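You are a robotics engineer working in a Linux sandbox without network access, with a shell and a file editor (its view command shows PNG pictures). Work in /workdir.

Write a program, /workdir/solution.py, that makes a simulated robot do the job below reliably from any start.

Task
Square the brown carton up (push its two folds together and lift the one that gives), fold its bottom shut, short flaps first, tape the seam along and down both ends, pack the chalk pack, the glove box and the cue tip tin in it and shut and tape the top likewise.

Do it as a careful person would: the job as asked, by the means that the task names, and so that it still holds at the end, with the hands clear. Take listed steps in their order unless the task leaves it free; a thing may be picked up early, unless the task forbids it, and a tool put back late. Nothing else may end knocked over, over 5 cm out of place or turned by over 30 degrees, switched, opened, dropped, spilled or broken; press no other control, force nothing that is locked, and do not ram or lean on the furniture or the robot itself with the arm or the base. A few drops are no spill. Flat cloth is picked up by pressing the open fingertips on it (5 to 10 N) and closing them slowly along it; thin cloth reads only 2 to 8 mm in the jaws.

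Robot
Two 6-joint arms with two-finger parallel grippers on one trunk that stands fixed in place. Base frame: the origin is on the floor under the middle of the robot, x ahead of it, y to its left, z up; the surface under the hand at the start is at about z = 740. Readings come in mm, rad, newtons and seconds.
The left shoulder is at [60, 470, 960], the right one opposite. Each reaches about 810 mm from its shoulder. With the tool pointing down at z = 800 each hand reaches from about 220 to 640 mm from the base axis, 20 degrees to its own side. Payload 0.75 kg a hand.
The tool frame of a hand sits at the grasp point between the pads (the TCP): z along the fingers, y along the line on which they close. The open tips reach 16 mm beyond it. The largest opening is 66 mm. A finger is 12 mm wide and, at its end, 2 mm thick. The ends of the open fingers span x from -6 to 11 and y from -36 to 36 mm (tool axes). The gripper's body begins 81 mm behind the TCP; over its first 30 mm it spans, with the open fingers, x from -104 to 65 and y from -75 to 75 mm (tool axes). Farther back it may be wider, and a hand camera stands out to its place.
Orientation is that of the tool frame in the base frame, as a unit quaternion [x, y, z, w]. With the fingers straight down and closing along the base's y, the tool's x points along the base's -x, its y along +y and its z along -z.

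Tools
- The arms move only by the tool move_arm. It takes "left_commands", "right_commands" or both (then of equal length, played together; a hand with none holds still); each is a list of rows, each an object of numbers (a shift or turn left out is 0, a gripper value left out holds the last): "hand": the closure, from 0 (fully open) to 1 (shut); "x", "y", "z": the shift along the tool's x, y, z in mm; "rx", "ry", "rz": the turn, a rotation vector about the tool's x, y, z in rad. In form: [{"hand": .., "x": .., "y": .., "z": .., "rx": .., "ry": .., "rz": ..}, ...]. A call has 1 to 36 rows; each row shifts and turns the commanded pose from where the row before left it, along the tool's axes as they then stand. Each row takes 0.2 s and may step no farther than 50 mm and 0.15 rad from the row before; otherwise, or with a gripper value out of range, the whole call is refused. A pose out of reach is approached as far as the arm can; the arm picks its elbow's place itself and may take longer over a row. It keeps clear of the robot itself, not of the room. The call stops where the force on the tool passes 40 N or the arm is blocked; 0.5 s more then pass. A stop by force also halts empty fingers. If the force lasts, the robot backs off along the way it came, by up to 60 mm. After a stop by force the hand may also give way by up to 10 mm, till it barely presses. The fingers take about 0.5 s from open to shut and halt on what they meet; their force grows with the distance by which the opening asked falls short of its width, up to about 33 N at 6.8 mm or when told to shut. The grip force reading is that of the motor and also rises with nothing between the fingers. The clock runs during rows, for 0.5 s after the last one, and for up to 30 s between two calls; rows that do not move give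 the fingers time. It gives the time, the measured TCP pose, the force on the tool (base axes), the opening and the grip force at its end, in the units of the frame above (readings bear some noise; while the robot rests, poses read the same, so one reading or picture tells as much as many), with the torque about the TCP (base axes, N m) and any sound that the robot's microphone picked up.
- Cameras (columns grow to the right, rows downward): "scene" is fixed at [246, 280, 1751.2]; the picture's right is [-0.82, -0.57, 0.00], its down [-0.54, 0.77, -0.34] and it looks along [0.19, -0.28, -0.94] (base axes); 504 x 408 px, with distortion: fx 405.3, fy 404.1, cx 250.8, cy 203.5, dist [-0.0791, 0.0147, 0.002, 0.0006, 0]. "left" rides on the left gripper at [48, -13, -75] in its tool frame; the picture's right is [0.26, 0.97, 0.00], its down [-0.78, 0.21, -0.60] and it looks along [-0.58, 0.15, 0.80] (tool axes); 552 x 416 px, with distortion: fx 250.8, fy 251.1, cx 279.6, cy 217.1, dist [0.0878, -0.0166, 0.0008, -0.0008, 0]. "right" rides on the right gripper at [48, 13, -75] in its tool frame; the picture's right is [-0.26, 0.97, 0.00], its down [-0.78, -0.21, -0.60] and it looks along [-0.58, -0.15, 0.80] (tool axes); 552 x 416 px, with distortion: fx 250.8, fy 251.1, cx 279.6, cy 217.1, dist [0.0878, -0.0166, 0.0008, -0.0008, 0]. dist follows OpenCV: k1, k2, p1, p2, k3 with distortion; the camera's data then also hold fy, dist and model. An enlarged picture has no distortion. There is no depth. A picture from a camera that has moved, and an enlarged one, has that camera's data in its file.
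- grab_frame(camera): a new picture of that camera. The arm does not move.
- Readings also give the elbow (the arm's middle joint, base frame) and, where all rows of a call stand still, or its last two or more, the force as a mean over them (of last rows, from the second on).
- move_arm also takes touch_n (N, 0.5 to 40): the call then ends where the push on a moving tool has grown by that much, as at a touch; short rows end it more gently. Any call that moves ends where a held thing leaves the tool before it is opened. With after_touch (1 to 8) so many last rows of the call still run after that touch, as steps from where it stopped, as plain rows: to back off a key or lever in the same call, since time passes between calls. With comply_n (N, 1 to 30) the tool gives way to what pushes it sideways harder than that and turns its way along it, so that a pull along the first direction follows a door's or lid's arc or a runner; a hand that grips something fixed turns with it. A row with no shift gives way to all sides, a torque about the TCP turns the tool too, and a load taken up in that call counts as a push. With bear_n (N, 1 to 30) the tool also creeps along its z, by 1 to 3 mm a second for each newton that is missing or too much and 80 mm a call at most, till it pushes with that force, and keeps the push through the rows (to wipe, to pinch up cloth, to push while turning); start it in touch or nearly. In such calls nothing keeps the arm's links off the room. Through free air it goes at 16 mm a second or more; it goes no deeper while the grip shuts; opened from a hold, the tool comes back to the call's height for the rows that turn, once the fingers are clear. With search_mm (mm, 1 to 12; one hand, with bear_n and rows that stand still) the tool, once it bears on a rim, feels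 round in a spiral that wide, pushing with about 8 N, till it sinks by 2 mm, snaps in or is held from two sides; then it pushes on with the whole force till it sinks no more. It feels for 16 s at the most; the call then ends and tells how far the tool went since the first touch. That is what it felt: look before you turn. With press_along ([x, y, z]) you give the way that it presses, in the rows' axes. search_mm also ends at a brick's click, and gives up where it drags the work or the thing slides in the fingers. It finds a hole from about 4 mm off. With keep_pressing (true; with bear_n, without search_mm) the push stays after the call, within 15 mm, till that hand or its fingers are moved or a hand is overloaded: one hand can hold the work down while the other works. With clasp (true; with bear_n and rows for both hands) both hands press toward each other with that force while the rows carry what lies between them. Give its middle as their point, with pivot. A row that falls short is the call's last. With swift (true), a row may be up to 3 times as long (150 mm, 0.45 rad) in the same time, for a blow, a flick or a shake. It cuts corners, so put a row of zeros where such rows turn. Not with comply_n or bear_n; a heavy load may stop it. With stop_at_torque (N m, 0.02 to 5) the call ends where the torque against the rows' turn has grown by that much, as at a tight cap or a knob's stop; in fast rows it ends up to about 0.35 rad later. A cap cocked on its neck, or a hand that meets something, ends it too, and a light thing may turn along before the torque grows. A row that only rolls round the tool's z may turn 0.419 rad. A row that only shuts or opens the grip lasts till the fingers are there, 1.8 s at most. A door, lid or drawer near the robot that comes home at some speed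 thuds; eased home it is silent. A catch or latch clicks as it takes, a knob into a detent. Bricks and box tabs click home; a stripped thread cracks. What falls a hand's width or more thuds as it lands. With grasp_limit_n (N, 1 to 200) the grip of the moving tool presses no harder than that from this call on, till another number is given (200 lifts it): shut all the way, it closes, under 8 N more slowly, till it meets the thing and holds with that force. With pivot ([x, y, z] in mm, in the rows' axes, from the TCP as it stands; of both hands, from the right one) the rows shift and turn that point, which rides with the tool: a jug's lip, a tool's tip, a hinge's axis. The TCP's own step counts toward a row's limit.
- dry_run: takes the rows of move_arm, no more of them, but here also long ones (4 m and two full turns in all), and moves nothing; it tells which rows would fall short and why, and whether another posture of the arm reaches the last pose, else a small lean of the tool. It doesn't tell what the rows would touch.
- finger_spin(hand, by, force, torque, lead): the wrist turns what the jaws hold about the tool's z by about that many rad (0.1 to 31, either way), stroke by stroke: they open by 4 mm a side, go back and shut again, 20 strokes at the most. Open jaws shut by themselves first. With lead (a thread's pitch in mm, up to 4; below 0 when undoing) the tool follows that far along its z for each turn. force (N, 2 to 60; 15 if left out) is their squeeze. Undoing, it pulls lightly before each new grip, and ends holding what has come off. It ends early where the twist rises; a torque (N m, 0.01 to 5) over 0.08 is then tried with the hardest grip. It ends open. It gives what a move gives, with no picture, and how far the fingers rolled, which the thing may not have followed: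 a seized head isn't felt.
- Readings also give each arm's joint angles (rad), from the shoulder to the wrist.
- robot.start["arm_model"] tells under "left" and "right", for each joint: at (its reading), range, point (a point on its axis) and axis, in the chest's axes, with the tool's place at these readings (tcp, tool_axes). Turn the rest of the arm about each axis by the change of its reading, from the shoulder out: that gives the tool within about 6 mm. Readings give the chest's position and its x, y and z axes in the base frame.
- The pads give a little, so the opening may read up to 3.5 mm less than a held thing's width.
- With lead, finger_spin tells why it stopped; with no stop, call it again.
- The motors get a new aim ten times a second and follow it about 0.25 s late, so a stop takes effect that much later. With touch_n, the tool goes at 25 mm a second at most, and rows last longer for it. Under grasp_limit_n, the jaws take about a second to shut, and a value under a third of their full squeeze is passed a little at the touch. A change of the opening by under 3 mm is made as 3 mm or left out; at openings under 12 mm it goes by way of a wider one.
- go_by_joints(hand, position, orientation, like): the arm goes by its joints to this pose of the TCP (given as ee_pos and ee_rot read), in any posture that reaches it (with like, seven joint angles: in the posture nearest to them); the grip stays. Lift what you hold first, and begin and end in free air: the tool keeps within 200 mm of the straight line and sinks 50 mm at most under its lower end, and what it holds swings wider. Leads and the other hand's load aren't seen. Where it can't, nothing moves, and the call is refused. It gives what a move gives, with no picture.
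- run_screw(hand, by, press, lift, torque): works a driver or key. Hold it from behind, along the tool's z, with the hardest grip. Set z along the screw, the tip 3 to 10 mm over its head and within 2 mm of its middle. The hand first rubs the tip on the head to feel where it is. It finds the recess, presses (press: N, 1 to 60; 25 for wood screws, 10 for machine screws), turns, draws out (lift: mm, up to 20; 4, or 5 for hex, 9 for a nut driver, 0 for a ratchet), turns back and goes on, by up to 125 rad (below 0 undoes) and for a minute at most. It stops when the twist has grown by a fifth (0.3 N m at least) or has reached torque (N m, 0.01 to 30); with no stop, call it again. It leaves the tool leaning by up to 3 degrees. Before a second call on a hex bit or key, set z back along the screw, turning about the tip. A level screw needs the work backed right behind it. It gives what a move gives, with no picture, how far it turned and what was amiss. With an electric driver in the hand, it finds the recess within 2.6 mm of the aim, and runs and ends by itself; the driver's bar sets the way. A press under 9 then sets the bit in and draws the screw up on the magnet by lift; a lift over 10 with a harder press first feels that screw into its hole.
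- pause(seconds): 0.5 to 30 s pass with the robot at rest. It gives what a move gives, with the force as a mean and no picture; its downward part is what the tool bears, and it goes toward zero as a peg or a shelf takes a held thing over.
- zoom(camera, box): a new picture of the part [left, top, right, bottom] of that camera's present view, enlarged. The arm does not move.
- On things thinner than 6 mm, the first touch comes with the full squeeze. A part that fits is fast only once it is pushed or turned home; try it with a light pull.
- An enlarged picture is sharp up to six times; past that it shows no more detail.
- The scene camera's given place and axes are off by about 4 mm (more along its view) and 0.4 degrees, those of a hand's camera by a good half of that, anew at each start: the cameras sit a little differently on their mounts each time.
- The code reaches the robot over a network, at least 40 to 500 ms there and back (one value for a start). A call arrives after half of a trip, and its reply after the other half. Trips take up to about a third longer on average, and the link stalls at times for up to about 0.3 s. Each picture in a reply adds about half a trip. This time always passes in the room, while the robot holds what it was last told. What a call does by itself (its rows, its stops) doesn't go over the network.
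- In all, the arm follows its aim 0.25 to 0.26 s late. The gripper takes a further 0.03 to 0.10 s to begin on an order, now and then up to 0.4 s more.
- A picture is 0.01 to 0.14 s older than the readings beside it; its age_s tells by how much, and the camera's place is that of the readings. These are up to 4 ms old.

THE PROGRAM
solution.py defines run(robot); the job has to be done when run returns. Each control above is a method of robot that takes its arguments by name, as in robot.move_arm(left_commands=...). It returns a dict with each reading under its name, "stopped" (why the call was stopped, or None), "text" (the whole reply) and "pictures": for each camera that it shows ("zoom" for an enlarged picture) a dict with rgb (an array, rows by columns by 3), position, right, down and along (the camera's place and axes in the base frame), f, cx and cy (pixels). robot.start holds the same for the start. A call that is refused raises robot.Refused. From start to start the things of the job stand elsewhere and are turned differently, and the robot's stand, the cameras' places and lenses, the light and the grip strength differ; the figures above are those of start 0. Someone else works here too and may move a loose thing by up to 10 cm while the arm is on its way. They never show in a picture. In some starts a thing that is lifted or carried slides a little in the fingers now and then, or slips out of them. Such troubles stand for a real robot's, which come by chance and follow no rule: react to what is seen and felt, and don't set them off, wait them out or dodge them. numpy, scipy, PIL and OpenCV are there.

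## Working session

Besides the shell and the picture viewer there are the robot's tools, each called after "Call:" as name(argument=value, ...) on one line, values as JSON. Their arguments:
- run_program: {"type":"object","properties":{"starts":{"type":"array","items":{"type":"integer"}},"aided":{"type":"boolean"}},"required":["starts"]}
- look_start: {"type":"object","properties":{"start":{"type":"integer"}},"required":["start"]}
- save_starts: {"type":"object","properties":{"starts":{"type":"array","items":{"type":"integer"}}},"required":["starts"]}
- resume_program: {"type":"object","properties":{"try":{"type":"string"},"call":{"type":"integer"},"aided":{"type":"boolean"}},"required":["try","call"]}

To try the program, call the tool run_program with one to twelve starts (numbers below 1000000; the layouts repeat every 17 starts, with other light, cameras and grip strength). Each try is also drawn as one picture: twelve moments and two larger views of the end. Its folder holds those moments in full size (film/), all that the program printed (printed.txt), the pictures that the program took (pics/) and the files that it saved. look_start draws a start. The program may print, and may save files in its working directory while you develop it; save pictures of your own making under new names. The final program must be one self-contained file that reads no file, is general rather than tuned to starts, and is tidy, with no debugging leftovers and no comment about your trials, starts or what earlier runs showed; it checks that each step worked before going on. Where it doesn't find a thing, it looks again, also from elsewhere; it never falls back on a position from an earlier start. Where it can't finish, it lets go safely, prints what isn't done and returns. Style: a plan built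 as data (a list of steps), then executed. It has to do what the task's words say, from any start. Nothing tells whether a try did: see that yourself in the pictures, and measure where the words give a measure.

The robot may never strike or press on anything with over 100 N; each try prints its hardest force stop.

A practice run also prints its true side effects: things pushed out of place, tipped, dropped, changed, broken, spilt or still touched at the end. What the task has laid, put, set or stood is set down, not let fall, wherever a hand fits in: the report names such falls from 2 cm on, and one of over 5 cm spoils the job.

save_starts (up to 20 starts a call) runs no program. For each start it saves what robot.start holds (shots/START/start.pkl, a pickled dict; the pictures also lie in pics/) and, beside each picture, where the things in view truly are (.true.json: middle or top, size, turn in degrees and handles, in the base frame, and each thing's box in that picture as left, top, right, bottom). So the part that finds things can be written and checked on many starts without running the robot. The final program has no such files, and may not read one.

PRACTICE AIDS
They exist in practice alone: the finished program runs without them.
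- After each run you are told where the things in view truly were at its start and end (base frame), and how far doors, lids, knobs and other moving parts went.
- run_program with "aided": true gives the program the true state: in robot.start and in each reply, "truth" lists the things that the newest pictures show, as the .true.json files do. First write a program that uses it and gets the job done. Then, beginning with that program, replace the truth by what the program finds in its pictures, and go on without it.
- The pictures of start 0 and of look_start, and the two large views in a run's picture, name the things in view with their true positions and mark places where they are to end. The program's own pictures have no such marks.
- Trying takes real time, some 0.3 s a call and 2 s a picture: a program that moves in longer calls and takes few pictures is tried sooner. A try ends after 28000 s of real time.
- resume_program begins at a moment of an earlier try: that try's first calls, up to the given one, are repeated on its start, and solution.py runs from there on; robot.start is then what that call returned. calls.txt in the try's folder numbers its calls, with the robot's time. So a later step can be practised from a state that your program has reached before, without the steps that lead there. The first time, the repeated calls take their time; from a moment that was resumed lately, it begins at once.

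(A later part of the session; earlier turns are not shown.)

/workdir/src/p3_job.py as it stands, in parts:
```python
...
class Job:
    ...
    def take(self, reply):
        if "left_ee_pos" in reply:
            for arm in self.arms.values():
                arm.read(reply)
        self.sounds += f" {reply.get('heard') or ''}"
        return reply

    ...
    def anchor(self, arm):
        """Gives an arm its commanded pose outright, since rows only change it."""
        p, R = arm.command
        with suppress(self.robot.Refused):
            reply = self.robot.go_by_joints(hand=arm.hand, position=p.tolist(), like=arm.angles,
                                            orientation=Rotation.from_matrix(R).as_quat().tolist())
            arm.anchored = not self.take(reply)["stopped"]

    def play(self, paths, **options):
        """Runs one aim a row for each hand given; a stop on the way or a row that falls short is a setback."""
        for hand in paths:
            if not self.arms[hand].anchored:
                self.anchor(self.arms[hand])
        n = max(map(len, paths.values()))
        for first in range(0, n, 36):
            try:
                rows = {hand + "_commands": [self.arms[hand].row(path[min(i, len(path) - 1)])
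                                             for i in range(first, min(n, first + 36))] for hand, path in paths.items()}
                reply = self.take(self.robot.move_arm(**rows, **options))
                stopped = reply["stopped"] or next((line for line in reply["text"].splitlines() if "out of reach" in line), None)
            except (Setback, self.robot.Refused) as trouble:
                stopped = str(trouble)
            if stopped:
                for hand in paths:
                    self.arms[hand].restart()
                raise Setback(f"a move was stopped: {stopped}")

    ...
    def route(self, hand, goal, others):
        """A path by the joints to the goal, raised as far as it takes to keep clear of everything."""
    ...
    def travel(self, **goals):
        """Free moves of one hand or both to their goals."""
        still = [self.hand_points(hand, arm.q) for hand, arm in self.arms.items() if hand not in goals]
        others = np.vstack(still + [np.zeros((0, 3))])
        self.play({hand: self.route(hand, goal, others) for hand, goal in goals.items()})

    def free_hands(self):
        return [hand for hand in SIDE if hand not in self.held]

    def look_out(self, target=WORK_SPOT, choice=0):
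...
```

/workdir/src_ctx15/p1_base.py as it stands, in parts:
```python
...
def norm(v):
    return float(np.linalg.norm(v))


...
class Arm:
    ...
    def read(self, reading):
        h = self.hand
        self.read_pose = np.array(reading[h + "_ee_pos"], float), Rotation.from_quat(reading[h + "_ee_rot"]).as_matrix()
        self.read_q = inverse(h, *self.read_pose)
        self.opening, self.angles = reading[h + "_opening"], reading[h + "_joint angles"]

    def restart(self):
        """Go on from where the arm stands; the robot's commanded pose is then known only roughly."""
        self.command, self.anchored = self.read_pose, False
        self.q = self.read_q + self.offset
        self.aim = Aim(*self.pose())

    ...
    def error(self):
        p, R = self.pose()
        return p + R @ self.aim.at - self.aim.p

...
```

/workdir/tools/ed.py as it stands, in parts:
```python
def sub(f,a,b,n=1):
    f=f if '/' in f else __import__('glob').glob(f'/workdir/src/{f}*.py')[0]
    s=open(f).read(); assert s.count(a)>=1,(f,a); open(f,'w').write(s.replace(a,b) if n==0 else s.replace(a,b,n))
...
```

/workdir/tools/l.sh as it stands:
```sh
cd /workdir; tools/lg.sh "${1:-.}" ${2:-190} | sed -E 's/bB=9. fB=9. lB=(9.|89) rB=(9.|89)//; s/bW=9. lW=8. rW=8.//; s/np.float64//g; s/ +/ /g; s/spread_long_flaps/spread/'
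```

```bash
cd /workdir; cat src/p7_tape.py
```

```text
# ---------------------------------------------------------------- the tape gun

ROLLER = np.array([142.0, -51, GUN_MIDDLE])
HANDLE_WIDTH = 24
GUN_ROOM = 16
FREE_TABLE = np.array([470.0, -490, TABLE])
PADS = np.array([0, 0, 12.0])
HOISTING = ((60, 160, 8), (-2, 55, 3), (0, 0, 3), (10, 120, 3), (30, 230, 4), (10, 290, 4))
LAYING_DOWN = ((90, 280, 18), (140, 226, 24), (104, 200, 22), (64, 167, 18), (29, 118, 14), (7, 61, 9), (0, 15, 4), (0, -1, 3),
               (-2, 45, 3), (-7, 130, 3))
RIGHTING = Aim(np.array([480.0, -450, 1010]), frame(leaning(Y, 30), -Y), at=PADS)


@dataclass
class Mount:
    """How the gun sits in the right hand's tool frame."""
    axes: np.ndarray
    origin: np.ndarray

    @property
    def droop(self):
        return np.degrees(np.arctan2(self.axes[2, 0], self.axes[0, 0]))

    def moved(self, droop=0.0, twist=0.0, slide=ZERO):
        """The gun turned between the pads, twisted against them about its roller's axis, and slid."""
        R = turn(-Y * droop) @ turn(self.axes[:, 2] * twist)
        return Mount(R @ self.axes, PADS + R @ (self.origin + self.axes @ slide - PADS))


def mount_gun(job, mount):
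    arm = job.arms["right"]
    job.held["right"], job.mount = GUN, mount
    arm.weight, arm.weight_at = 4.0, mount.origin + mount.axes @ [10, -5, GUN_MIDDLE]
    arm.carried = np.array([[154, -51, 4], [154, -51, 53], [36, 63, 4], [36, 63, 53], [90, 9, 4], [90, 9, 53]]) \
        @ mount.axes.T + mount.origin


def holding_gun(job, roller, ahead, lean, twist=0, push=ZERO):
    """The aim that has the roller there, rolling against `ahead` with the handle leaning that way."""
    down, right, mount = leaning(ahead, lean), cross(ahead, Z), job.mount.moved(twist=twist)
    axes = np.column_stack([down, cross(right, down), right])
    return Aim(roller, axes @ mount.axes.T, push, 1, mount.origin + mount.axes @ ROLLER)


def handle_path(job, pose, stops):
    """Aims over the lying gun's handle, as (forth, up, lean).

    The wrist's stop lies about in line with the gun, so they may be a little askew, best to the side on which it tapes.
    """
    arm, handle = job.arms["right"], turn(Z * pose[2]) @ HANDLE + [pose[0], pose[1], TABLE]

    def path(askew):
        ahead = heading(pose[2] + askew)
        return [Aim(handle + ahead * forth + Z * up, frame(leaning(ahead, lean), ahead), grip=1, at=PADS)
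                for forth, up, lean in stops]

    def merit(askew):
        aims = path(askew)
        return min(arm.ease(aims), 3) - abs(askew) / 10 + 2 * (arm.joints_for(aims[0])[5] < 0)

    return path(max(range(-16, 17, 2), key=merit))


def wind_wrist(job, goal):
    """Makes a long turn of the wrist, if the goal needs one, with the gun hanging low over the free table."""
    rolls = job.arms["right"].q[5], job.arms["right"].joints_for(goal)[5]
    if abs(rolls[1] - rolls[0]) > 2.6:
        q = inverse("right", FREE_TABLE + [65, 0, 275], frame(-Z, Y))
        for roll_angle in rolls:
            job.travel(right=Aim(*forward("right", np.append(q[:5], roll_angle))))


def lies_at(pose, place):
    return norm(pose[:2] - place[:2]) < 35 and abs(wrap(pose[2] - place[2])) < 22


def tip_gun_over(job, pose):
    """Pushes the gun that stands on its roll over onto a side, towards the free part of the table."""
    foot, side = np.array([pose[0], pose[1], TABLE]), heading(pose[2] + 90)
    side = side * np.sign(side @ (FREE_TABLE - foot))
    outwards = unit((foot - shoulder("right")) * [1, 1, 0])
    paths = [[Aim(foot + side * forth + Z * up, frame(leaning(outwards, lean), side * sense), grip=1, at=Z * 16)
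              for forth, up in ((-60, 190), (-55, 66), (0, 99), (32, 108), (-10, 190))] for lean in (0, 10, 20) for sense in (1, -1)]
    hover, *push = max(paths, key=lambda path: min(job.arms["right"].ease(path), 8))
    job.travel(right=hover)
    job.move((15, 6, 6, 20), right=push)


def locate_gun(job):
    """Finds the tape gun lying and tells which way up. Where someone else has put it is its home from then on."""
    for views in job.surveys("right"):
        seen = find_thing(views, [GUN] if job.gun_home is None else [GUN, UPTURNED_GUN, GUN_ON_EDGE], job.things)
        if seen and seen.name == GUN_ON_EDGE:
            job.gun_rest = None
            tip_gun_over(job, seen.pose)
        elif seen:
            if job.gun_home is None or job.gun_rest is not None and seen.name == GUN and not lies_at(seen.pose, job.gun_rest):
                job.gun_home = job.gun_rest = seen.pose
            job.things[seen.name] = seen.pose
            return seen.name
    raise Setback("the tape gun is not to be seen lying on the table")


def fetch_gun(job):
    """Finds the gun and, if its handle cannot be taken there, draws it by its roll onto the free part of the table."""
    for _ in range(4):
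        name = locate_gun(job)
        pose, carton = job.things[name], job.carton.shape()
        path = handle_path(job, pose, HOISTING)
        if job.arms["right"].ease(path) > 0 and carton.distance(path[2].tcp + HAND_POINTS @ path[2].R.T) > 5:
            return name
        start = on_table(KINDS[name].shape, pose).centres[0] + Z * 26
        path = drawing_path(job, "right", start, np.append(FREE_TABLE[:2] - [20, 0], start[2]), 12, [carton])
        if path is None:
            break
        job.gun_rest = None
        draw(job, "right", name, path)
    raise Setback("the tape gun lies out of reach")


def reach_for_gun(job):
    """Brings the open fingers round the gun's handle, looking twice on the way; tells which way up it lies."""
    for attempt in range(4):
        name = fetch_gun(job)
        pose = job.things[name]
        job.travel(right=handle_path(job, pose, HOISTING)[0].but(grip=closure_for(55)))
        hover = job.arms["right"].aim
        if sighted(job, name, "right", hover.p):
            job.move(25, 2, right=handle_path(job, pose, HOISTING)[1].but(grip=None))
            if attempt > 1 or not has_moved(job.views_past_carton(hover.p, 200, "right"), name, pose):
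                job.things[name] = pose
                job.move(8, 2, right=handle_path(job, pose, HOISTING)[2].but(-Z * UPTURNED_SAG * (name != GUN), grip=None))
                return name
            job.move(25, right=hover)
    raise Setback("the tape gun does not stay put")


def grasp_gun(job):
    """Takes the lying gun lightly by its handle; tells which way up it lies."""
    name, arm = reach_for_gun(job), job.arms["right"]
    miss = arm.aim.R.T @ arm.error() * [1, 0, 1]
    job.gun_rest = None
    job.grip("right", 1, 7, grasp_limit_n=16)
    if not holds(job, "right", HANDLE_WIDTH):
        release(job, "right", 55)
        raise Setback("the tape gun's handle is not between the fingers")
    axes = arm.aim.R.T @ frame(Z, arm.aim.R[:, 0])
    mount_gun(job, Mount(axes, PADS - axes @ HANDLE - miss).moved(72))
    return name


def hoist_gun(job, name):
    """Lifts the gun till it has swung into line with the fingers, an upturned one by the far side, and grips it hard."""
    job.move(20, right=handle_path(job, job.things[name], HOISTING)[3:])
    if name == UPTURNED_GUN:
        wind_wrist(job, RIGHTING)
        job.travel(right=RIGHTING)
    job.grip("right", 1, 3, grasp_limit_n=200)


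def measure_gun(job):
    """Looks along the gun, with the bare table behind it, to learn how it has settled in the grip."""
    aim = holding_gun(job, FREE_TABLE + [-50, 10, 75], X, 5)
    wind_wrist(job, aim)
    job.travel(right=aim)
    shape, views = Boxes.of(TAPE_ROLL + gun_handle(30)), [job.view("right")]
    p, R = job.arms["right"].pose()

    def build(x):
        mount = job.mount.moved(x[0], x[1], np.array(x[2:]))
        return shape.placed(R @ mount.axes, p + R @ mount.origin)

    fit = max((refine(views, build, WARM, [droop, 0, 0, 0, 0], (10, 2, 3, 1, 2), (14, 8, 4, 3), 4)
               for droop in range(-15, 16, 5)), key=lambda fit: fit.edges)
    if fit.edges < 25 or fit.share < 0.6:
        raise Setback("the tape gun is not to be seen in the hand")
    mount_gun(job, job.mount.moved(fit.x[0], 0, fit.x[2:]))
    if not 50 < job.mount.droop < 90:
        raise Setback("the tape gun hangs askew in the hand")


def lay_gun_down(job, place, lifted=True):
    """Lays the gun down at a place, or slides it there; lifted, it turns level in the grip once its roller meets the table."""
    hover, *arc, aim, near, clear = handle_path(job, place, LAYING_DOWN)
    if lifted:
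        wind_wrist(job, hover)
        job.travel(right=hover)
    job.move(15, right=arc if lifted else arc[-1])
    job.arms["right"].weight = 0.0
    job.move(6, 2, right=aim)
    release(job, "right", 55)
    job.move((10, 25), right=[near.but(grip=None), clear.but(grip=None)])


def gun_room(job, pose):
    """How far the gun, lying there, keeps from where the right hand works on the carton."""
    gun, c = on_table(KINDS[GUN].shape, pose), job.carton
    aim = lifter(c, c.skew).but(-c.axes[1] * 10)
    at_fold = gun.distance(aim.tcp + HAND_POINTS @ aim.R.T) if c.stance == LYING else np.inf
    return min(at_fold, -330 - gun.corners()[..., 1].max())


def gun_home(job):
    return job.gun_home


def gun_aside(job):
    """The gun's home or, if that is far off or in the way, a place nearer or to the right of it."""
    pivot = shoulder("right") * [1, 1, 0]
    span = job.gun_home - pivot
    span[:2] *= min(1, 525 / norm(span[:2]))
    places = [pivot + turn(-Z * angle) @ span - Z * angle for angle in (0, *range(8, 30, 3))]
    return places[0] if gun_room(job, places[0]) > GUN_ROOM else max(places, key=lambda place: min(gun_room(job, place), 45))


def put_gun(job, choose):
    """Sees to it that the gun lies at the chosen place, the right way up."""
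    arm = job.arms["right"]
    for _ in range(4):
        if "right" in job.held and holds(job, "right", HANDLE_WIDTH):
            lay_gun_down(job, choose(job))
        elif "right" in job.held:
            release(job, "right", 55)
        if locate_gun(job) == GUN and lies_at(job.things[GUN], choose(job)):
            job.gun_rest = job.things[GUN]
            return
        name, place = grasp_gun(job), choose(job)
        there = handle_path(job, place, LAYING_DOWN)[-4]
        if name == GUN and norm(there.p - arm.aim.p) < 200 and angle_between(there.R, arm.aim.R) < 35 and arm.ease([arm.aim, there]) > 0:
            lay_gun_down(job, place, lifted=False)
        else:
            hoist_gun(job, name)
    raise Setback("the tape gun does not come to its place")


def recover_gun(job):
    """Lays the gun down if it is in the hand, and fetches it if it has strayed."""
    if job.gun_home is not None and job.gun_rest is None:
        put_gun(job, gun_aside)


# ---------------------------------------------------------------- taping

# The roller's way: along the seam, over the shut flaps, the handle's lean, its twist in the grip, the push along and down.
# A firm push twists the handle by six degrees, till its tail lies against a finger.
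BESIDE_THE_CARTON = ((80, 0, 10, 0, 0, 0),)
DOWN_THE_FAR_END = ((146, 15, 30, 0, 0, 0), (142, -15, 22, 0, 0, 0), (134, -40, 15, 0, 0, 0))
STICKING_ON = ((126, -40, 17, 6, -6, 0),)
UP_THE_FAR_END = ((126, -20, 23, 6, -6, 0), (126, -4, 29, 6, -6, 0))
OVER_THE_FAR_EDGE = ((125, 12, 32, 6, -5, 0), (122, 29, 35, 6, -1, 0), (102, 12, 38, 6, -1, 11), (65, 12, 38, 6, -1, 11))
ALONG_THE_SEAM = ((-70, 12, 44, 6, -1, 11),)
ROUND_THE_NEAR_EDGE = ((-105, 12, 46, 6, -1, 11), (-112, 12, 47, 0, 0, 3), (-124, 10, 50, -1, 0, 1), (-133, 2, 53, -1, 0, 0),
                       (-135, -9, 56, -1, 0, 0), (-133, -14, 56, 0, 0, 0))
DOWN_THE_NEAR_END = ((-126, -31, 55, -6, 6, 0), (-126, -44, 55, -6, 6, 0))
CUTTING = ((-126, -44, 42, -6, 6, 0), (-126, -44, 33, -6, 6, 0))
CLEAR_OF_THE_END = ((-145, -42, 34, -1, 0, 0), (-150, -20, 36, -1, 0, 0), (-155, 30, 40, -1, 0, 0))
PULLING_OFF = ((-195, 50, 55, 0, 0, 0),)
PAST_THE_CORNER = ((-155, 30, 20, 0, 0, 0),)

# The cameras' places along, across and over the taped carton, and the points that they look at, along it and over it.
INSPECTIONS = ({"left": (-215, 160, 150, -80, -30), "right": (240, -150, 110, 160, 0)},
               {"left": (-235, 120, 190, -60, -30), "right": (240, -190, 50, 100, 0)},
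               {"left": (-215, 160, 150, -60, -30), "right": (215, -150, 110, 160, 0)})


def roller_aims(job, c, way, across=0):
    ahead = c.axes[0]
    return [holding_gun(job, c.point(along, across, c.crease + BOARD / 2 + height), ahead, lean, twist, ahead * forth - Z * down)
            for along, height, lean, twist, forth, down in way]


def straddle(c, height, down=0.0, against=0.0):
    """The open left fingers, one on each long flap; they take up the roller's push, which would tip the carton."""
    way = heading(c.pose[2] - 27)
    return Aim(c.point(-32, 0, c.crease + BOARD / 2 + height), frame(leaning(way, 45), way),
               -0.9 * against * c.axes[0] - Z * down, 0, np.array([-5, 0, 16.0]))


def steadier(c, height, down=0.0, against=0.0):
    """The shut left fingers, on the seam behind the gun."""
    way = heading(c.pose[2] - 85)
    return Aim(c.point(50, 0, c.crease + BOARD / 2 + height), frame(leaning(way, 45), -way),
               -0.5 * against * c.axes[0] - Z * down, 1, np.array([5, 0, 16.0]))


def roll(job, c, way, holder=None, step=6):
    """Runs the roller along a way while the left hand holds the carton against it."""
    aims = roller_aims(job, c, way)
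    left = {"left": [holder(c, 0, 19, aim.push @ c.axes[0]) for aim in aims]} if holder else {}
    job.move(step, right=aims, **left)


def lay_tape(job):
    """Shuts the long flaps with the left hand and runs the gun up the far end, along the seam and down the near end."""
    job.carton = facing(job.carton, X)
    measure_gun(job)
    c = job.approach_carton(lambda c: {"left": straddle(c, 85), "right": roller_aims(job, c, BESIDE_THE_CARTON, -240)[0]})
    if not holds(job, "right", HANDLE_WIDTH):
        raise Setback("the tape gun has slipped out of the hand")
    ahead, left = c.axes
    job.move((15, 7), left=[straddle(c, 50), straddle(c, 20, 9), straddle(c, 0, 18)])
    if job.arms["left"].error()[2] > 8:
        raise Setback("the long flaps do not shut")
    job.move(30, right=roller_aims(job, c, DOWN_THE_FAR_END, -120)[0])
    roll(job, c, DOWN_THE_FAR_END, straddle, (25, 15, 10))
    job.sounds = ""
    roll(job, c, STICKING_ON + UP_THE_FAR_END + OVER_THE_FAR_EDGE, straddle)
    if "rip" not in job.sounds:
        raise Setback("the tape has not taken hold of the far end")
    job.move((8, 10, 20, 30), left=[straddle(c, 0), straddle(c, 18), straddle(c, 50).but(left * 90),
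                                    steadier(c, 90).but(left * 110 - ahead * 30)])
    roll(job, c, ALONG_THE_SEAM, step=8)
    job.move((30, 20, 6), left=[steadier(c, 70).but(left * 70), steadier(c, 15), steadier(c, 0), steadier(c, 0, 19)])
    torn = "snap" in job.sounds
    roll(job, c, ROUND_THE_NEAR_EDGE + DOWN_THE_NEAR_END, steadier)
    roll(job, c, CUTTING, steadier)
    roll(job, c, CLEAR_OF_THE_END, steadier, (6, 12, 20))
    if "snap" not in job.sounds:
        roll(job, c, PULLING_OFF, steadier, 15)
    job.move(30, right=roller_aims(job, c, PAST_THE_CORNER, -140) + roller_aims(job, c, BESIDE_THE_CARTON, -240))
    job.move((8, 25), left=[steadier(c, 0), steadier(c, 90).but(left * 60)])
    if torn:
        raise Setback("the tape has torn on the seam")
    job.carton = replace(c, flaps=(90, 90, 90, 90), taped=True)


def show_tape(views, spots, normal, left):
    """For each spot on a face's middle line, whether some view shows it more orange than the card on both sides."""
    shown = np.zeros(len(spots), bool)
    for view in views:
        if unit(view.C - spots.mean(0)) @ normal > 0.25:
            rgb = view.sample(view.project(spots[:, None] + np.array([-60, -50, 50, 60, -5, 5])[:, None] * left))
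            orange = np.log(rgb[..., 0] / rgb[..., 1]).reshape(-1, 3, 2)
            card = orange[:, :2].mean(2)
            shown |= (card.min(1) > 0.1) & (orange[:, 2].min(1) > card.max(1) + 0.05)
    return shown


def tape_spots(c):
    """Where the tape should show on the seam and on both ends, and the way that each of these faces."""
    parts = {"seam": (np.array([c.point(along, 0, c.crease + BOARD / 2) for along in range(-95, 96, 10)]), Z)}
    for name, s in (("near end", -1), ("far end", 1)):
        parts[name] = np.array([c.point(s * (LENGTH / 2 + BOARD), 0, c.crease - depth) for depth in range(10, 35, 4)]), s * c.axes[0]
    return parts


def shows_taped_seam(job, c):
    return show_tape(job.views(c.point(0, 0, c.crease), 200, SIDE), *tape_spots(c)["seam"], c.axes[1]).mean() > 0.85


def untaped_parts(job):
    """Looks at the seam and at both ends; names those where the tape does not lie."""
    job.carton = c = facing(job.locate_carton(), X)
    views = []
    for look in INSPECTIONS:
        job.travel(**{hand: gaze(hand, c.point(along, across, c.crease + rise), c.point(target, 0, c.crease + height))
                      for hand, (along, across, rise, target, height) in look.items()})
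        views += job.views(job.carton_middle(), 200, SIDE)
        missing = [name for name, part in tape_spots(c).items() if show_tape(views, *part, c.axes[1]).mean() < 0.85]
        if not missing:
            break
    return missing


def tape_seam(job):
    carry(job, TAPING_POSE[job.carton.stance], 18)
    if "right" not in job.held:
        hoist_gun(job, grasp_gun(job))
    lay_tape(job)


def inspect_tape(job):
    """Lays another strip over the first if that does not cover the seam and both ends."""
    if untaped_parts(job):
        tape_seam(job)
        put_gun(job, gun_aside)
        missing = untaped_parts(job)
        if missing:
            raise Setback("no tape on the " + " and the ".join(missing))
```

```bash
cd /workdir; tail -n 75 runs/099_start75/log.txt | cut -c1-200; grep -n . runs/099_start75/texts.txt | tail -n 12 | cut -c1-400
```

```text
  chalk pack #102 [434.8 290.6  19.4] m575 err [ 2.8 -5.4  0.4] 
  cue tip tin #105 [549.2 -18.    0. ] m114 err [ 0.2 -8.  -0. ] 
  STOP 183.4 stopped in row 8 (left hand): the held thing left the tool; the commanded pose is now the measured one
Setback while trying to clear the work area: a move was stopped: stopped in row 8 (left hand): the held thing left the tool; the commanded pose is now the measured one
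  cue tip tin #118 [576.2 173.1   0. ] m88 err [ 4.2 -6.9 -0. ] 
  glove box #118 [520.6 404.1 -59.6] m643 err [ 3.6 -3.9  0.4] 
  chalk pack #118 [434.7 290.9  19.3] m573 err [ 2.7 -5.1  0.3] 
  cue tip tin #121 [573.9 171.9   0. ] m112 err [ 1.9 -8.1  0. ] 
  cue tip tin #134 [520.8 221.8   0. ] m98 err [ 3.8 -6.2 -0. ] 
  glove box #134 [520.5 403.9 -59.7] m649 err [ 3.5 -4.1  0.3] 
  chalk pack #134 [434.7 290.8  19.3] m570 err [ 2.7 -5.2  0.3] 
  tape gun #137 [ 434.6 -427.6    0.1] m2177 err [-2.4 -5.6  0.1] 
== 2 square the carton up t=217 #137
  carton #141 [344.2 -11.7   2.1   2.    0.    0.    0.    0. ] n342 s0.98 d1.0  err [ 0.2 -5.7  0.1]  bW=178 lW=2 rW=2
  carton #145 [343.9 -10.9   2.3   2.    0.    0.    0.    0. ] n198 s0.95 d1.1  err [-0.1 -4.9  0.3]  bW=178 lW=2 rW=2
  carton #159 [337.8 -23.8   3.9  92.3   0.    0.    0.    0. ] n230 s0.97 d1.2  err [-0.2 -4.8 -0.1]  bW=88 lW=92 rW=92
== 3 stand it bottom up t=268 #159
  carton #162 [337.9 -23.9   3.9  92.4   0.    0.    0.    0. ] n230 s0.97 d1.3  err [-0.1 -4.9 -0.1]  bW=88 lW=92 rW=92
  carton #166 [337.7 -25.2   4.   93.1   0.    0.    0.    0. ] n82 s1.00 d1.6  err [-0.3 -6.2  0. ]  bW=88 lW=92 rW=92
  carton #173 [412.  -32.2  91.3  91.3   1.   -0.   -0.2   0.5] n428 s0.98 d1.2  err [ 0.3 -6.5  0.3]  bW=91 lW=89 rW=89
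== 4 fold the bottom's short flaps t=292 #173
  carton #176 [412.1 -32.2  91.3  91.3   1.    0.   -0.2   0.5] n433 s0.98 d1.2  err [ 0.4 -6.6  0.3]  bW=91 lW=89 rW=89
  carton #180 [411.7 -32.4  91.2  91.4   0.7  -0.1  -0.3   0.3] n229 s0.97 d0.6  err [-0.1 -6.7  0.2]  bW=91 lW=89 rW=89
  carton #187 [407.2 -33.1  91.   91.4   2.4  84.2  -1.2  87. ] n408 s0.97 d1.3  err [ 1.5 -7.5  0. ]  lB=89 rB=90 bW=91 lW=89 rW=89
== 5 fold the bottom's long flaps t=317 #187
  carton #190 [407.2 -33.2  91.   91.4   2.3  84.2  -1.1  87. ] n414 s0.98 d1.3  err [ 1.4 -7.5  0. ]  lB=89 rB=90 bW=91 lW=89 rW=89
  carton #194 [407.2 -32.6  91.2  92.1   2.4  90.1   0.1  87. ] n233 s0.94 d1.1  err [ 1.5 -6.9  0.2]  lB=89 rB=90 ft=2 bW=91 lW=89 rW=89
  carton #203 [ 358.2 -132.5  178.    92.1    0.1   87.5   -1.    87. ] n348 s0.98 d1.2  err [ 3.6 -6.2  0. ]  fB=-1 lB=89 rB=90 ft=2 bW=93 lW=87 rW=87
  carton #207 [ 357.7 -131.3   -2.1   92.    -1.1   87.     0.    87.5] n212 s0.97 d0.6  err [ 3.  -5.  -0.1]  fB=-1 lB=89 rB=90 ft=2 bW=93 lW=87 rW=87
  carton #214 [ 357.9 -130.4   -1.9   91.8   56.    88.    51.3   88. ] n280 s0.98 d1.3  err [ 3.2 -5.1  0.1]  bB=52 fB=53 lB=90 rB=90 bW=93 lW=87 rW=87
== 6 tape the bottom t=371 #214
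  carton #217 [ 357.8 -130.6   -1.9   91.8   55.9   88.    51.3   88. ] n285 s0.99 d1.3  err [ 3.2 -5.3  0.1]  bB=52 fB=53 lB=90 rB=90 bW=93 lW=87
  tape gun #220 [ 434.7 -427.6    0.1] m2203 err [-2.3 -5.6  0.1] 
  tape gun #223 [ 433.6 -427.    -0.2] m1884 err [-3.4 -5.  -0.2] 
  mount droop 77 @232 n80 s0.98 x-0
  carton #235 [ 355.5 -130.9   -1.8   92.3   51.7   88.    50.8   88. ] n158 s0.88 d0.8  err [ 0.9 -5.6  0.2]  bB=52 fB=53 lB=90 rB=90 bt=1 bW=93 lW=87
  SOUND heard 410.4 thud
  STOP 410.4 stopped in row 5 (right hand): the held thing left the tool; the commanded pose is now the measured one
Setback while trying to tape the bottom: a move was stopped: stopped in row 5 (right hand): the held thing left the tool; the commanded pose is now the measured one
  tape gun #243 None n57 s0.77 d3.4 err None [ 636. -139.  769.]
  tape gun #246 None n19 s0.53 d6.6 err None [ 636. -139.  769.]
  tape gun #249 None n24 s0.39 d4.2 err None [ 636. -139.  769.]
  tape gun #252 None n27 s0.45 d4.1 err None [ 636. -139.  769.]
  tape gun #255 None n19 s0.42 d3.9 err None [ 636. -139.  769.]
  tape gun #258 [ 632.7 -143.8  108.1] m993 err [-3.3 -4.8  0.1] 
  tape gun #261 None n57 s0.78 d3.1 err None [ 636. -139.  769.]
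  tape gun #264 None n20 s0.56 d6.7 err None [ 636. -139.  769.]
  tape gun #267 None n25 s0.41 d4.2 err None [ 636. -139.  769.]
  tape gun #270 None n26 s0.45 d3.5 err None [ 636. -139.  769.]
  tape gun #273 None n15 s0.44 d5.0 err None [ 636. -139.  769.]
  tape gun #276 [ 633.  -143.8  108.1] m1014 err [-3.  -4.8  0.1] 
  DRAW tape gun [ 633.  -143.8  108.1] [ 613.2 -112.4  794.5] [ 450.  -490.   794.5]
  d t=476 r aim[ 450.  -490.   874.5] err[ 0.2 -3.3 -0.3] re0.2 F[-0.6 -0.6 -2.6] op0.0
  tape gun #285 [ 483.7 -521.   129.7] m1200 err [-4.3 -7.  -0.3] 
  tape gun #288 [ 482.4 -520.8  130. ] m1590 err [-5.6 -6.8 -0. ] 
  tape gun #305 [ 453.9 -430.4   -2.1] m2442 err [-1.1 -5.4 -0.1] 
  ASTRAY left #306 [-1.3 11.2 14.7] 4.0 [-43.  -9.  77. -17.  88.  39.]
  carton #309 [ 358.2 -133.2   -2.9   92.    54.1   88.    53.5   88. ] n273 s0.96 d1.3  err [ 3.2 -4.8  0.1]  bB=53 fB=53 lB=89 rB=90 ft=2 bW=93 lW=87
  tape gun #312 [ 453.9 -430.4   -2.1] m2274 err [-1.1 -5.4 -0.1] 
  tape gun #315 [ 451.8 -430.    -2.2] m1819 err [-3.2 -5.  -0.2] 
  mount droop 78 @324 n77 s0.92 x0
  ASTRAY left #325 [ 0.2  0.6 36.3] 4.2 [-75.  38.  47.  36.  62. 128.]
  carton #327 [ 355.7 -134.6   -2.6   92.2   52.2   88.    51.4   88. ] n176 s0.94 d1.0  err [ 0.7 -6.3  0.4]  bB=53 fB=53 lB=89 rB=90 ft=2 bW=93 lW=87
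Setback while trying to tape the bottom: the long flaps do not shut
  tape gun #337 [ 443.7 -430.    -2. ] m2264 err [-1.3 -6.  -0. ] 
  ASTRAY left #338 [-2.3 11.7 17. ] 4.0 [-43.  -9.  77. -17.  88.  39.]
  carton #341 [ 359.2 -136.5   -3.3   92.    52.4   88.    53.2   88. ] n295 s0.95 d1.3  err [ 4.2 -4.1 -0.3]  bB=53 fB=53 lB=89 rB=90 bW=93 lW=87
  tape gun #344 [ 443.7 -430.2   -2.1] m2267 err [-1.3 -6.2 -0.1] 
  tape gun #347 [ 441.9 -429.5   -2.3] m2110 err [-3.1 -5.5 -0.3] 
  mount droop 78 @356 n80 s0.94 x-1
  ASTRAY left #357 [ 0.9  1.6 36.8] 4.0 [-75.  39.  45.  36.  62. 129.]
  carton #359 [ 356.3 -137.2   -3.2   92.4   52.3   88.    52.5   88. ] n176 s0.94 d1.0  err [ 1.3 -4.9 -0.2]  bB=53 fB=53 lB=89 rB=90 bt=1 bW=93 lW=87
Setback while trying to tape the bottom: the long flaps do not shut
  tape gun #369 [ 440.  -430.5   -1.8] m2381 err [-1.  -5.5  0.2] 
GAVE UPgrep: runs/099_start75/texts.txt: No such file or directory
```

```bash
cd /workdir; ls runs/099_start75; sed -n 232,310p runs/099_start75/calls.txt | cut -c1-220 | grep -v -e zoom -e grab_frame; grep -n "def release" -A14 src/p5_items.py; grep -n "def holds" -A8 src/p5_items.py
```

```text
calls.txt
film
film.png
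log.txt
pics
printed.txt
solution.py
states.txt
views.txt
233 404.6 s move_arm
236 408.1 s move_arm
237 410.4 s move_arm
238 414.7 s move_arm
239 415.5 s go_by_joints
240 417.0 s move_arm
241 420.1 s move_arm
244 422.6 s move_arm
247 425.6 s move_arm
250 427.9 s move_arm
253 430.8 s move_arm
256 434.6 s move_arm
259 437.6 s move_arm
262 440.0 s move_arm
265 443.1 s move_arm
268 445.3 s move_arm
271 448.1 s move_arm
274 451.9 s move_arm
277 458.6 s move_arm
278 460.7 s move_arm
281 469.2 s move_arm
282 476.1 s move_arm
283 482.1 s move_arm
286 485.9 s move_arm
289 488.8 s move_arm
292 491.9 s move_arm
293 495.2 s move_arm
294 499.3 s move_arm
295 500.6 s move_arm
296 501.9 s move_arm
297 508.7 s move_arm
298 510.2 s move_arm
299 515.9 s move_arm
300 517.5 s move_arm
301 519.1 s move_arm
302 521.6 s move_arm
303 527.1 s move_arm
306 533.2 s move_arm
310 536.6 s move_arm
136:def release(job, hand, opening):
137-    arm = job.arms[hand]
138-    job.held.pop(hand, None)
139-    arm.weight, arm.carried = 0.0, np.zeros((0, 3))
140-    job.grip(hand, closure_for(opening))
141-
142-
143-def in_the_way(job, name, pose):
144-    """Whether a thing lies where the carton is to be squared, turned and packed."""
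145-    corners = body_of(name, pose).corners().reshape(-1, 3)
146-    near_fold = job.carton.stance == LYING and any(abs(a) < 110 and b < 175 for a, b in map(job.carton.local, corners))
147-    return near_fold or ((corners[:, 0] < 600) & (corners[:, 1] < 165)).any()
148-
149-
150-def open_carton():
81:def holds(job, hand, width):
82-    return width - 7 < job.arms[hand].opening < width + 4
83-
84-
85-def sighted(job, name, hand, target):
86-    """Corrects a thing's pose, where it can, by a look from a hand that hovers near it; False if it is no longer there."""
87-    pose, views = job.things[name], job.views_past_carton(target, 60 + KINDS[name].size[0] / 2, hand)
88-    seen = find_thing(views, [name], job.things)
89-    if seen is None:
```

```bash
cd /workdir; cat src/p5_items.py; cat src/p8_pack.py
```

```text
# ---------------------------------------------------------------- loose things

ITEMS = (TIN, GLOVE, CHALK)
PACKING_POSE = np.array([400.0, -20, 0])
PACKING_TILT = 28
FLOOR = 2 * BOARD

Grasp = namedtuple("Grasp", "aim way tilt along rise")


def closure_for(opening):
    return max(0.0, 1 - opening / 66)


def body_of(name, pose):
    """A plain box round a loose thing."""
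    size = KINDS[name].size
    return on_table(Boxes.of(drum((0, 0, 12), 25.5, 24, 4) if name == TIN else block((0, 0, size[2] / 2), size)), pose)


def grasp_on(name, pose, way, tilt, along, rise=0):
    """A grasp across a thing, the fingertips leaning along it in the direction `way`, the camera below."""
    ahead, size = heading(way), KINDS[name].size
    p = np.array([pose[0], pose[1], TABLE + max(size[2] - 6, 23) + rise]) + ahead * along
    return Grasp(Aim(p, frame(leaning(ahead, tilt), -ahead), grip=closure_for(size[1] + 16)), way, tilt, along, rise)


def backed(aim, distance):
    return aim.but(-aim.R[:, 2] * distance)


def neighbours(job, name):
    return [body_of(other, job.things[other]) for other in ITEMS if other != name and other not in job.packed]


def gap_to(shapes, name, pose):
    """How far a thing lying there would keep from the shapes."""
    corners = body_of(name, pose).corners().reshape(-1, 3)
    outline = np.vstack([(corners + np.roll(corners, k, 0)) / 2 for k in (0, 2, 4)])
    return min((shape.distance(outline) for shape in shapes), default=np.inf)


def grasp_room(job, name, aim, carton):
    """How freely the left hand gets to a grasp and away: the least of joint margin and clearance."""
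    arm = job.arms["left"]
    ease = arm.ease([backed(aim, 100), aim, aim.but(Z * 40), backed(aim.but(Z * 40), 70)])
    if ease < 0:
        return ease
    points = aim.p + HAND_POINTS @ aim.R.T
    sweep = np.vstack([points, points + Z * 40] + [points - aim.R[:, 2] * d for d in (15, 50, 100)])
    return min([ease, *rooms_left(sweep[4:], TABLE, max(630, aim.p[0] + 50)), carton.distance(sweep) - 6]
               + [other.distance(sweep) for other in neighbours(job, name)])


def ways_along(name, pose):
    return range(0, 360, 15) if name == TIN else (pose[2], pose[2] + 180)


def packing_grasp(job, name, pose, carton, room=3):
    """The grasp by which a thing lying there can go straight into the carton, or None."""
    grasps = [grasp_on(name, pose, way, PACKING_TILT, 0 if name == TIN else 16) for way in ways_along(name, pose)]
    rooms = [min(grasp_room(job, name, g.aim, carton), 12) - abs(wrap(g.way + 50)) / 100 for g in grasps]
    return grasps[int(np.argmax(rooms))] if max(rooms) > room else None


def shifting_grasp(job, name, pose, carton):
    """The plainest grasp that reaches a thing, or None."""
    reach = -(KINDS[name].size[0] / 2 - 26)
    grasps = [grasp_on(name, pose, way, tilt, along, rise) for way in ways_along(name, pose)
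              for tilt in (0, 10, 20, 30, 40, 50) for along in {0, reach} for rise in (0, 7)]
    grasps.sort(key=lambda g: abs(g.tilt - 20) / 2 - g.along / 2 + abs(wrap(g.way + 40)) / 20 + 3 * g.rise)
    for least in (5, 1):
        for grasp in grasps:
            if grasp_room(job, name, grasp.aim, carton) > least:
                return grasp
    return None


def holds(job, hand, width):
    return width - 7 < job.arms[hand].opening < width + 4


def sighted(job, name, hand, target):
    """Corrects a thing's pose, where it can, by a look from a hand that hovers near it; False if it is no longer there."""
    pose, views = job.things[name], job.views_past_carton(target, 60 + KINDS[name].size[0] / 2, hand)
    seen = find_thing(views, [name], job.things)
    if seen is None:
        return not has_moved(views, name, pose)
    if norm(seen.pose[:2] - pose[:2]) > 15 or abs(wrap(seen.pose[2] - pose[2], KINDS[name].period or 1)) > 8:
        return False
    job.things[name] = seen.pose
    return True


def close_in(job, name, grasp, wary):
    """Nears a grasp in stages, with a look at each; gives it as corrected, or None if the thing is no longer there."""
    job.travel(left=backed(grasp.aim, 100))
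    yaw = job.things[name][2]
    if not sighted(job, name, "left", grasp.aim.p):
        return None
    pose = job.things[name]
    grasp = grasp_on(name, pose, grasp.way + wrap(pose[2] - yaw, 180), *grasp[2:])
    job.move(20, 1, left=backed(grasp.aim, 45))
    if wary and has_moved(job.views_past_carton(grasp.aim.p, 150, "left"), name, pose):
        return None
    job.move((15, 8), 1, left=[backed(grasp.aim, 30), grasp.aim])
    return grasp


def pick_up(job, name, choose):
    """Takes a thing with the left hand; gives the grasp, or None if there is none."""
    arm, width = job.arms["left"], KINDS[name].size[1]
    for attempt in range(5):
        grasp = choose(job, name, job.things[name], job.carton.shape())
        if grasp is None:
            return None
        grasp = close_in(job, name, grasp, wary=attempt < 3)
        if grasp:
            job.grip("left", 1, grasp_limit_n=25)
        if grasp and holds(job, "left", width):
            arm.weight = 0.6
            arm.carried = (body_of(name, job.things[name]).corners().reshape(-1, 3) - grasp.aim.p) @ grasp.aim.R
            job.held["left"], job.grasp = name, grasp
            lifted = grasp.aim.but(Z * 40, grip=1)
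            job.move((10, 20), left=[lifted, backed(lifted, 70)])
            if holds(job, "left", width):
                return grasp
        release(job, "left", 66)
        job.withdraw()
        job.locate([name])
    raise Setback(f"the {name} could not be taken")


def release(job, hand, opening):
    arm = job.arms[hand]
    job.held.pop(hand, None)
    arm.weight, arm.carried = 0.0, np.zeros((0, 3))
    job.grip(hand, closure_for(opening))


def in_the_way(job, name, pose):
    """Whether a thing lies where the carton is to be squared, turned and packed."""
    corners = body_of(name, pose).corners().reshape(-1, 3)
    near_fold = job.carton.stance == LYING and any(abs(a) < 110 and b < 175 for a, b in map(job.carton.local, corners))
    return near_fold or ((corners[:, 0] < 600) & (corners[:, 1] < 165)).any()


def open_carton():
    return Carton(UPRIGHT, PACKING_POSE, flaps=(-35, 0, -35, 0)).shape()


def lies_ready(job, name, pose, room=3):
    return not in_the_way(job, name, pose) and packing_grasp(job, name, pose, open_carton(), room) is not None


def free_spot(job, name, grasp):
    """The nearest handy place for a thing held so, and the aim that sets it down there."""
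    carton = job.carton.shape()
    spots = [np.array([x, y, way], float) for x in range(340, 531, 30) for y in range(220, 431, 30) for way in (-60, -30, 0, -90)]
    spots.sort(key=lambda s: norm(s[:2] - job.things[name][:2]) + abs(wrap(s[2] - grasp.way)))
    for gap, room in ((45, 10), (25, 8), (25, 4)):
        for spot in spots:
            if gap_to(neighbours(job, name) + [carton], name, spot) > gap and lies_ready(job, name, spot, room):
                aim = grasp_on(name, spot, spot[2], *grasp[2:]).aim.but(grip=1)
                if grasp_room(job, name, aim, carton) > 3:
                    return spot, aim
    raise Setback(f"there is no room to put the {name} aside")


def set_down(job):
    """Sets what the left hand holds down at a handy place."""
    name = job.held.get("left")
    if name is None:
        return
    if not holds(job, "left", KINDS[name].size[1]):
        return release(job, "left", 66)
    spot, aim = free_spot(job, name, job.grasp)
    job.travel(left=backed(aim.but(Z * 40), 70))
    job.move((20, 10, 4), 1, left=[aim.but(Z * 40), aim.but(Z * 10), aim.but(-Z * 3)])
    release(job, "left", KINDS[name].size[1] + 16)
    job.things[name] = spot
    job.move((10, 25), left=[backed(aim.but(grip=None), 35), backed(aim.but(grip=None), 100)])


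def drawing_path(job, hand, start, end, force, shapes):
    """The shut fingertips' way down onto a thing's top and along the table with it, or None."""
    def tips(t, up, tilt, roll, press=0.0):
        p = start + (end - start) * t
        outwards = unit((p - shoulder(hand)) * [1, 1, 0])
        return Aim(p + Z * up, frame(leaning(outwards, tilt * (1 - 0.6 * t)), outwards) @ turn(Z * roll),
                   (unit(end - start) * 0.5 * (t > 0) - Z) * press, 1, np.array([-6, 0, 16.0]))

    def merit(path):
        sweep = np.vstack([aim.tcp + HAND_POINTS[6:] @ aim.R.T for aim in path])
        return min([job.arms[hand].ease(path), 8] + [shape.distance(sweep) for shape in shapes])

    paths = [[backed(tips(0, 50, tilt, roll), 90), tips(0, 30, tilt, roll), tips(0, 0, tilt, roll)]
             + [tips(t, 0, tilt, roll, force) for t in (0, 0.1, 0.5, 1)] + [tips(1, 80, tilt, roll)]
             for tilt in range(20, 53, 4) for roll in (16, -16)]
    path = max(paths, key=merit)
    return path if merit(path) > 0 else None


def draw(job, hand, name, path):
    """Runs a drawing path, unless the thing is no longer there."""
    hover, over, *rest = path
    job.travel(**{hand: hover})
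    job.move(20, 1, **{hand: over})
    moved = has_moved(job.views_past_carton(over.p, 60 + KINDS[name].size[0] / 2, hand), name, job.things[name])
    job.move((8, 8, 8, 8, 8, 15), **{hand: hover if moved else rest})


def shift_thing(job, name):
    """Brings a thing to a handy place or, if it lies too far off to be grasped, nearer; False if it is out of reach."""
    if pick_up(job, name, shifting_grasp):
        set_down(job)
        return True
    pose, size = job.things[name], np.array(KINDS[name].size, float)
    middle, axes, inner = np.array([pose[0], pose[1], TABLE + size[2]]), turn(Z * pose[2]), (size / 2 - 18) * [1, 1, 0]
    homewards = (shoulder("left") - middle) * [1, 1, 0]
    start = middle + axes @ np.clip(homewards @ axes, -inner, inner)
    path = drawing_path(job, "left", start, start + unit(homewards) * 90, 5, neighbours(job, name) + [job.carton.shape()])
    if path:
        draw(job, "left", name, path)
    return bool(path)


def make_ready(job, names):
    """Moves things until each of those named lies out of the way and handy to be packed."""
    loose = [name for name in ITEMS if name not in job.packed]
    for _ in range(9):
        job.locate(loose)
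        awkward = [name for name in names if not lies_ready(job, name, job.things[name])]
        if not awkward:
            return
        awkward.sort(key=lambda name: (shifting_grasp(job, name, job.things[name], job.carton.shape()) is None,
                                       norm(job.things[name][:2] - shoulder("left")[:2])))
        if not any(shift_thing(job, name) for name in awkward):
            raise Setback("out of reach: " + ", ".join(awkward))
    raise Setback("the things do not come to lie handy")


# ---------------------------------------------------------------- packing

def stowing(c, grasp, along, rise, roll=0):
    """The aim that holds a thing across the carton, that far along it and that high over its floor."""
    left = c.axes[1]
    return Aim(c.point(along, -36, grasp.aim.p[2] + FLOOR + rise + 25 * sin(roll)),
               turn(-left * roll) @ frame(leaning(-left, grasp.tilt), left))


def backstop(c, gap, push=0.0):
    """The shut right fingers at the near wall, which keep the carton from sliding."""
    ahead = c.axes[0]
    return Aim(c.point(-LENGTH / 2 - BOARD - gap, -19, c.crease - 16), frame(leaning(ahead, 45), -ahead), ahead * push, 1,
               np.array([-6, 0, 16.0]))


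def seen_inside(job, names):
    """Which of the things show on the carton's floor from above."""
    c, found = job.carton, set()
    for along, across in ((-15, 60), (-60, 30), (30, 60)):
        job.travel(left=gaze("left", c.point(along, across, c.crease + 190), c.point(0, 0, TABLE)))
        view = job.view("left")
        for name in names:
            kind = KINDS[name]
            spots = view.blobs(kind.colour, TABLE + FLOOR + kind.size[2], 0.25 * kind.size[1] ** 2)
            if any((np.abs(c.local(p)) < [LENGTH / 2 - 8, WIDTH / 2 - 8]).all() for p in spots):
                found.add(name)
        if found == set(names):
            break
    return found


def pack(job, name, entry, place, roll):
    """Lowers a thing in at one spot along the carton, slides it to its place, nudging others aside, and sets it down."""
    swing(job, PACKING_POSE, 25)
    job.carton = facing(job.carton, X)
    if name in job.offered and seen_inside(job, [name]):
        job.packed.append(name)
        return
    make_ready(job, [name])
    grasp = pick_up(job, name, packing_grasp)
    if grasp is None:
        raise Setback(f"the {name} cannot be grasped where it lies")
    job.offered.add(name)
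    c = job.approach_carton(lambda c: {"left": stowing(c, grasp, 0, 190)})
    if place < entry:
        job.travel(right=backed(backstop(c, 20), 50))
        job.move((20, 6), right=[backstop(c, 20), backstop(c, 1)])
    if not holds(job, "left", KINDS[name].size[1]):
        raise Setback(f"the {name} has slipped out of the hand")
    try:
        job.move((20, 10, 8), left=[stowing(c, grasp, 0, 65), stowing(c, grasp, entry, 40, roll), stowing(c, grasp, entry, 5, roll)])
        if job.arms["left"].error()[2] > 14:
            raise Setback(f"the {name} does not get down to the floor")
        if place < entry:
            job.move(5, left=stowing(c, grasp, place, 5).but(push=-c.axes[0] * 2), right=backstop(c, 1, 1.5))
        job.move(3, 1, left=stowing(c, grasp, place, -3, roll))
        release(job, "left", KINDS[name].size[1] + 8)
    finally:
        job.move((8, 12, 25), left=[stowing(c, grasp, place, 40, roll), stowing(c, grasp, 0, 70), stowing(c, grasp, 0, 190)])
    if place < entry:
        job.move(20, right=[backstop(c, 20), backed(backstop(c, 20), 50)])
    missing = set(job.packed + [name]) - seen_inside(job, job.packed + [name])
    if missing:
        raise Setback("not to be seen in the carton: " + ", ".join(missing))
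    job.packed.append(name)
```

```bash
cd /workdir; cp -r src src_ctx16; cat tools/ed.py; python3 - <<'E'
exec(open('tools/ed.py').read())
sub('p3','''                for hand in paths:
                    self.arms[hand].restart()
''','''                for arm in self.arms.values():
                    arm.restart()
''')
sub('p3','''        self.play({hand: self.route(hand, goal, others) for hand, goal in goals.items()})
''','''        self.play({hand: self.route(hand, goal, others) for hand, goal in goals.items()})
        for hand in goals:
            if norm(self.arms[hand].error()) > 20:
                self.anchor(self.arms[hand])
''')
E
ls runs/099_start78/film; cat tools/b.sh
```

```text
def sub(f,a,b,n=1):
    f=f if '/' in f else __import__('glob').glob(f'/workdir/src/{f}*.py')[0]
    s=open(f).read(); assert s.count(a)>=1,(f,a); open(f,'w').write(s.replace(a,b) if n==0 else s.replace(a,b,n))
def cut(f,a,b,new):
    f=f if '/' in f else __import__('glob').glob(f'/workdir/src/{f}*.py')[0]
    s=open(f).read(); i=s.index(a); j=len(s) if b is None else s.index(b,i+1); open(f,'w').write(s[:i]+new+s[j:])
00_0s.png
01_25s.png
02_64s.png
03_87s.png
04_124s.png
05_179s.png
06_259s.png
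07_388s.png
08_543s.png
09_641s.png
10_755s.png
11_876s.png
#!/bin/bash
cd /workdir; tools/l.sh "^---|==|Setback|GAVE|EXC|STOP|SHORT|REJECT|ASTRAY|mount|SOUND.*(snap|thud)|trims|None" 150 | sed -E 's/^== ([0-9]+) [a-z].* t=([0-9]+) #([0-9]+)/[\1 #\3]/; s/SOUND heard [0-9.]+//; s/ trims [0-9]+ (res [0-9.]+).*/\1/' | tr '\n' ' ' | sed -E 's/(---|Setback|carton #|STOP|ASTRAY)/\n\1/g; s/ +/ /g'; echo
```

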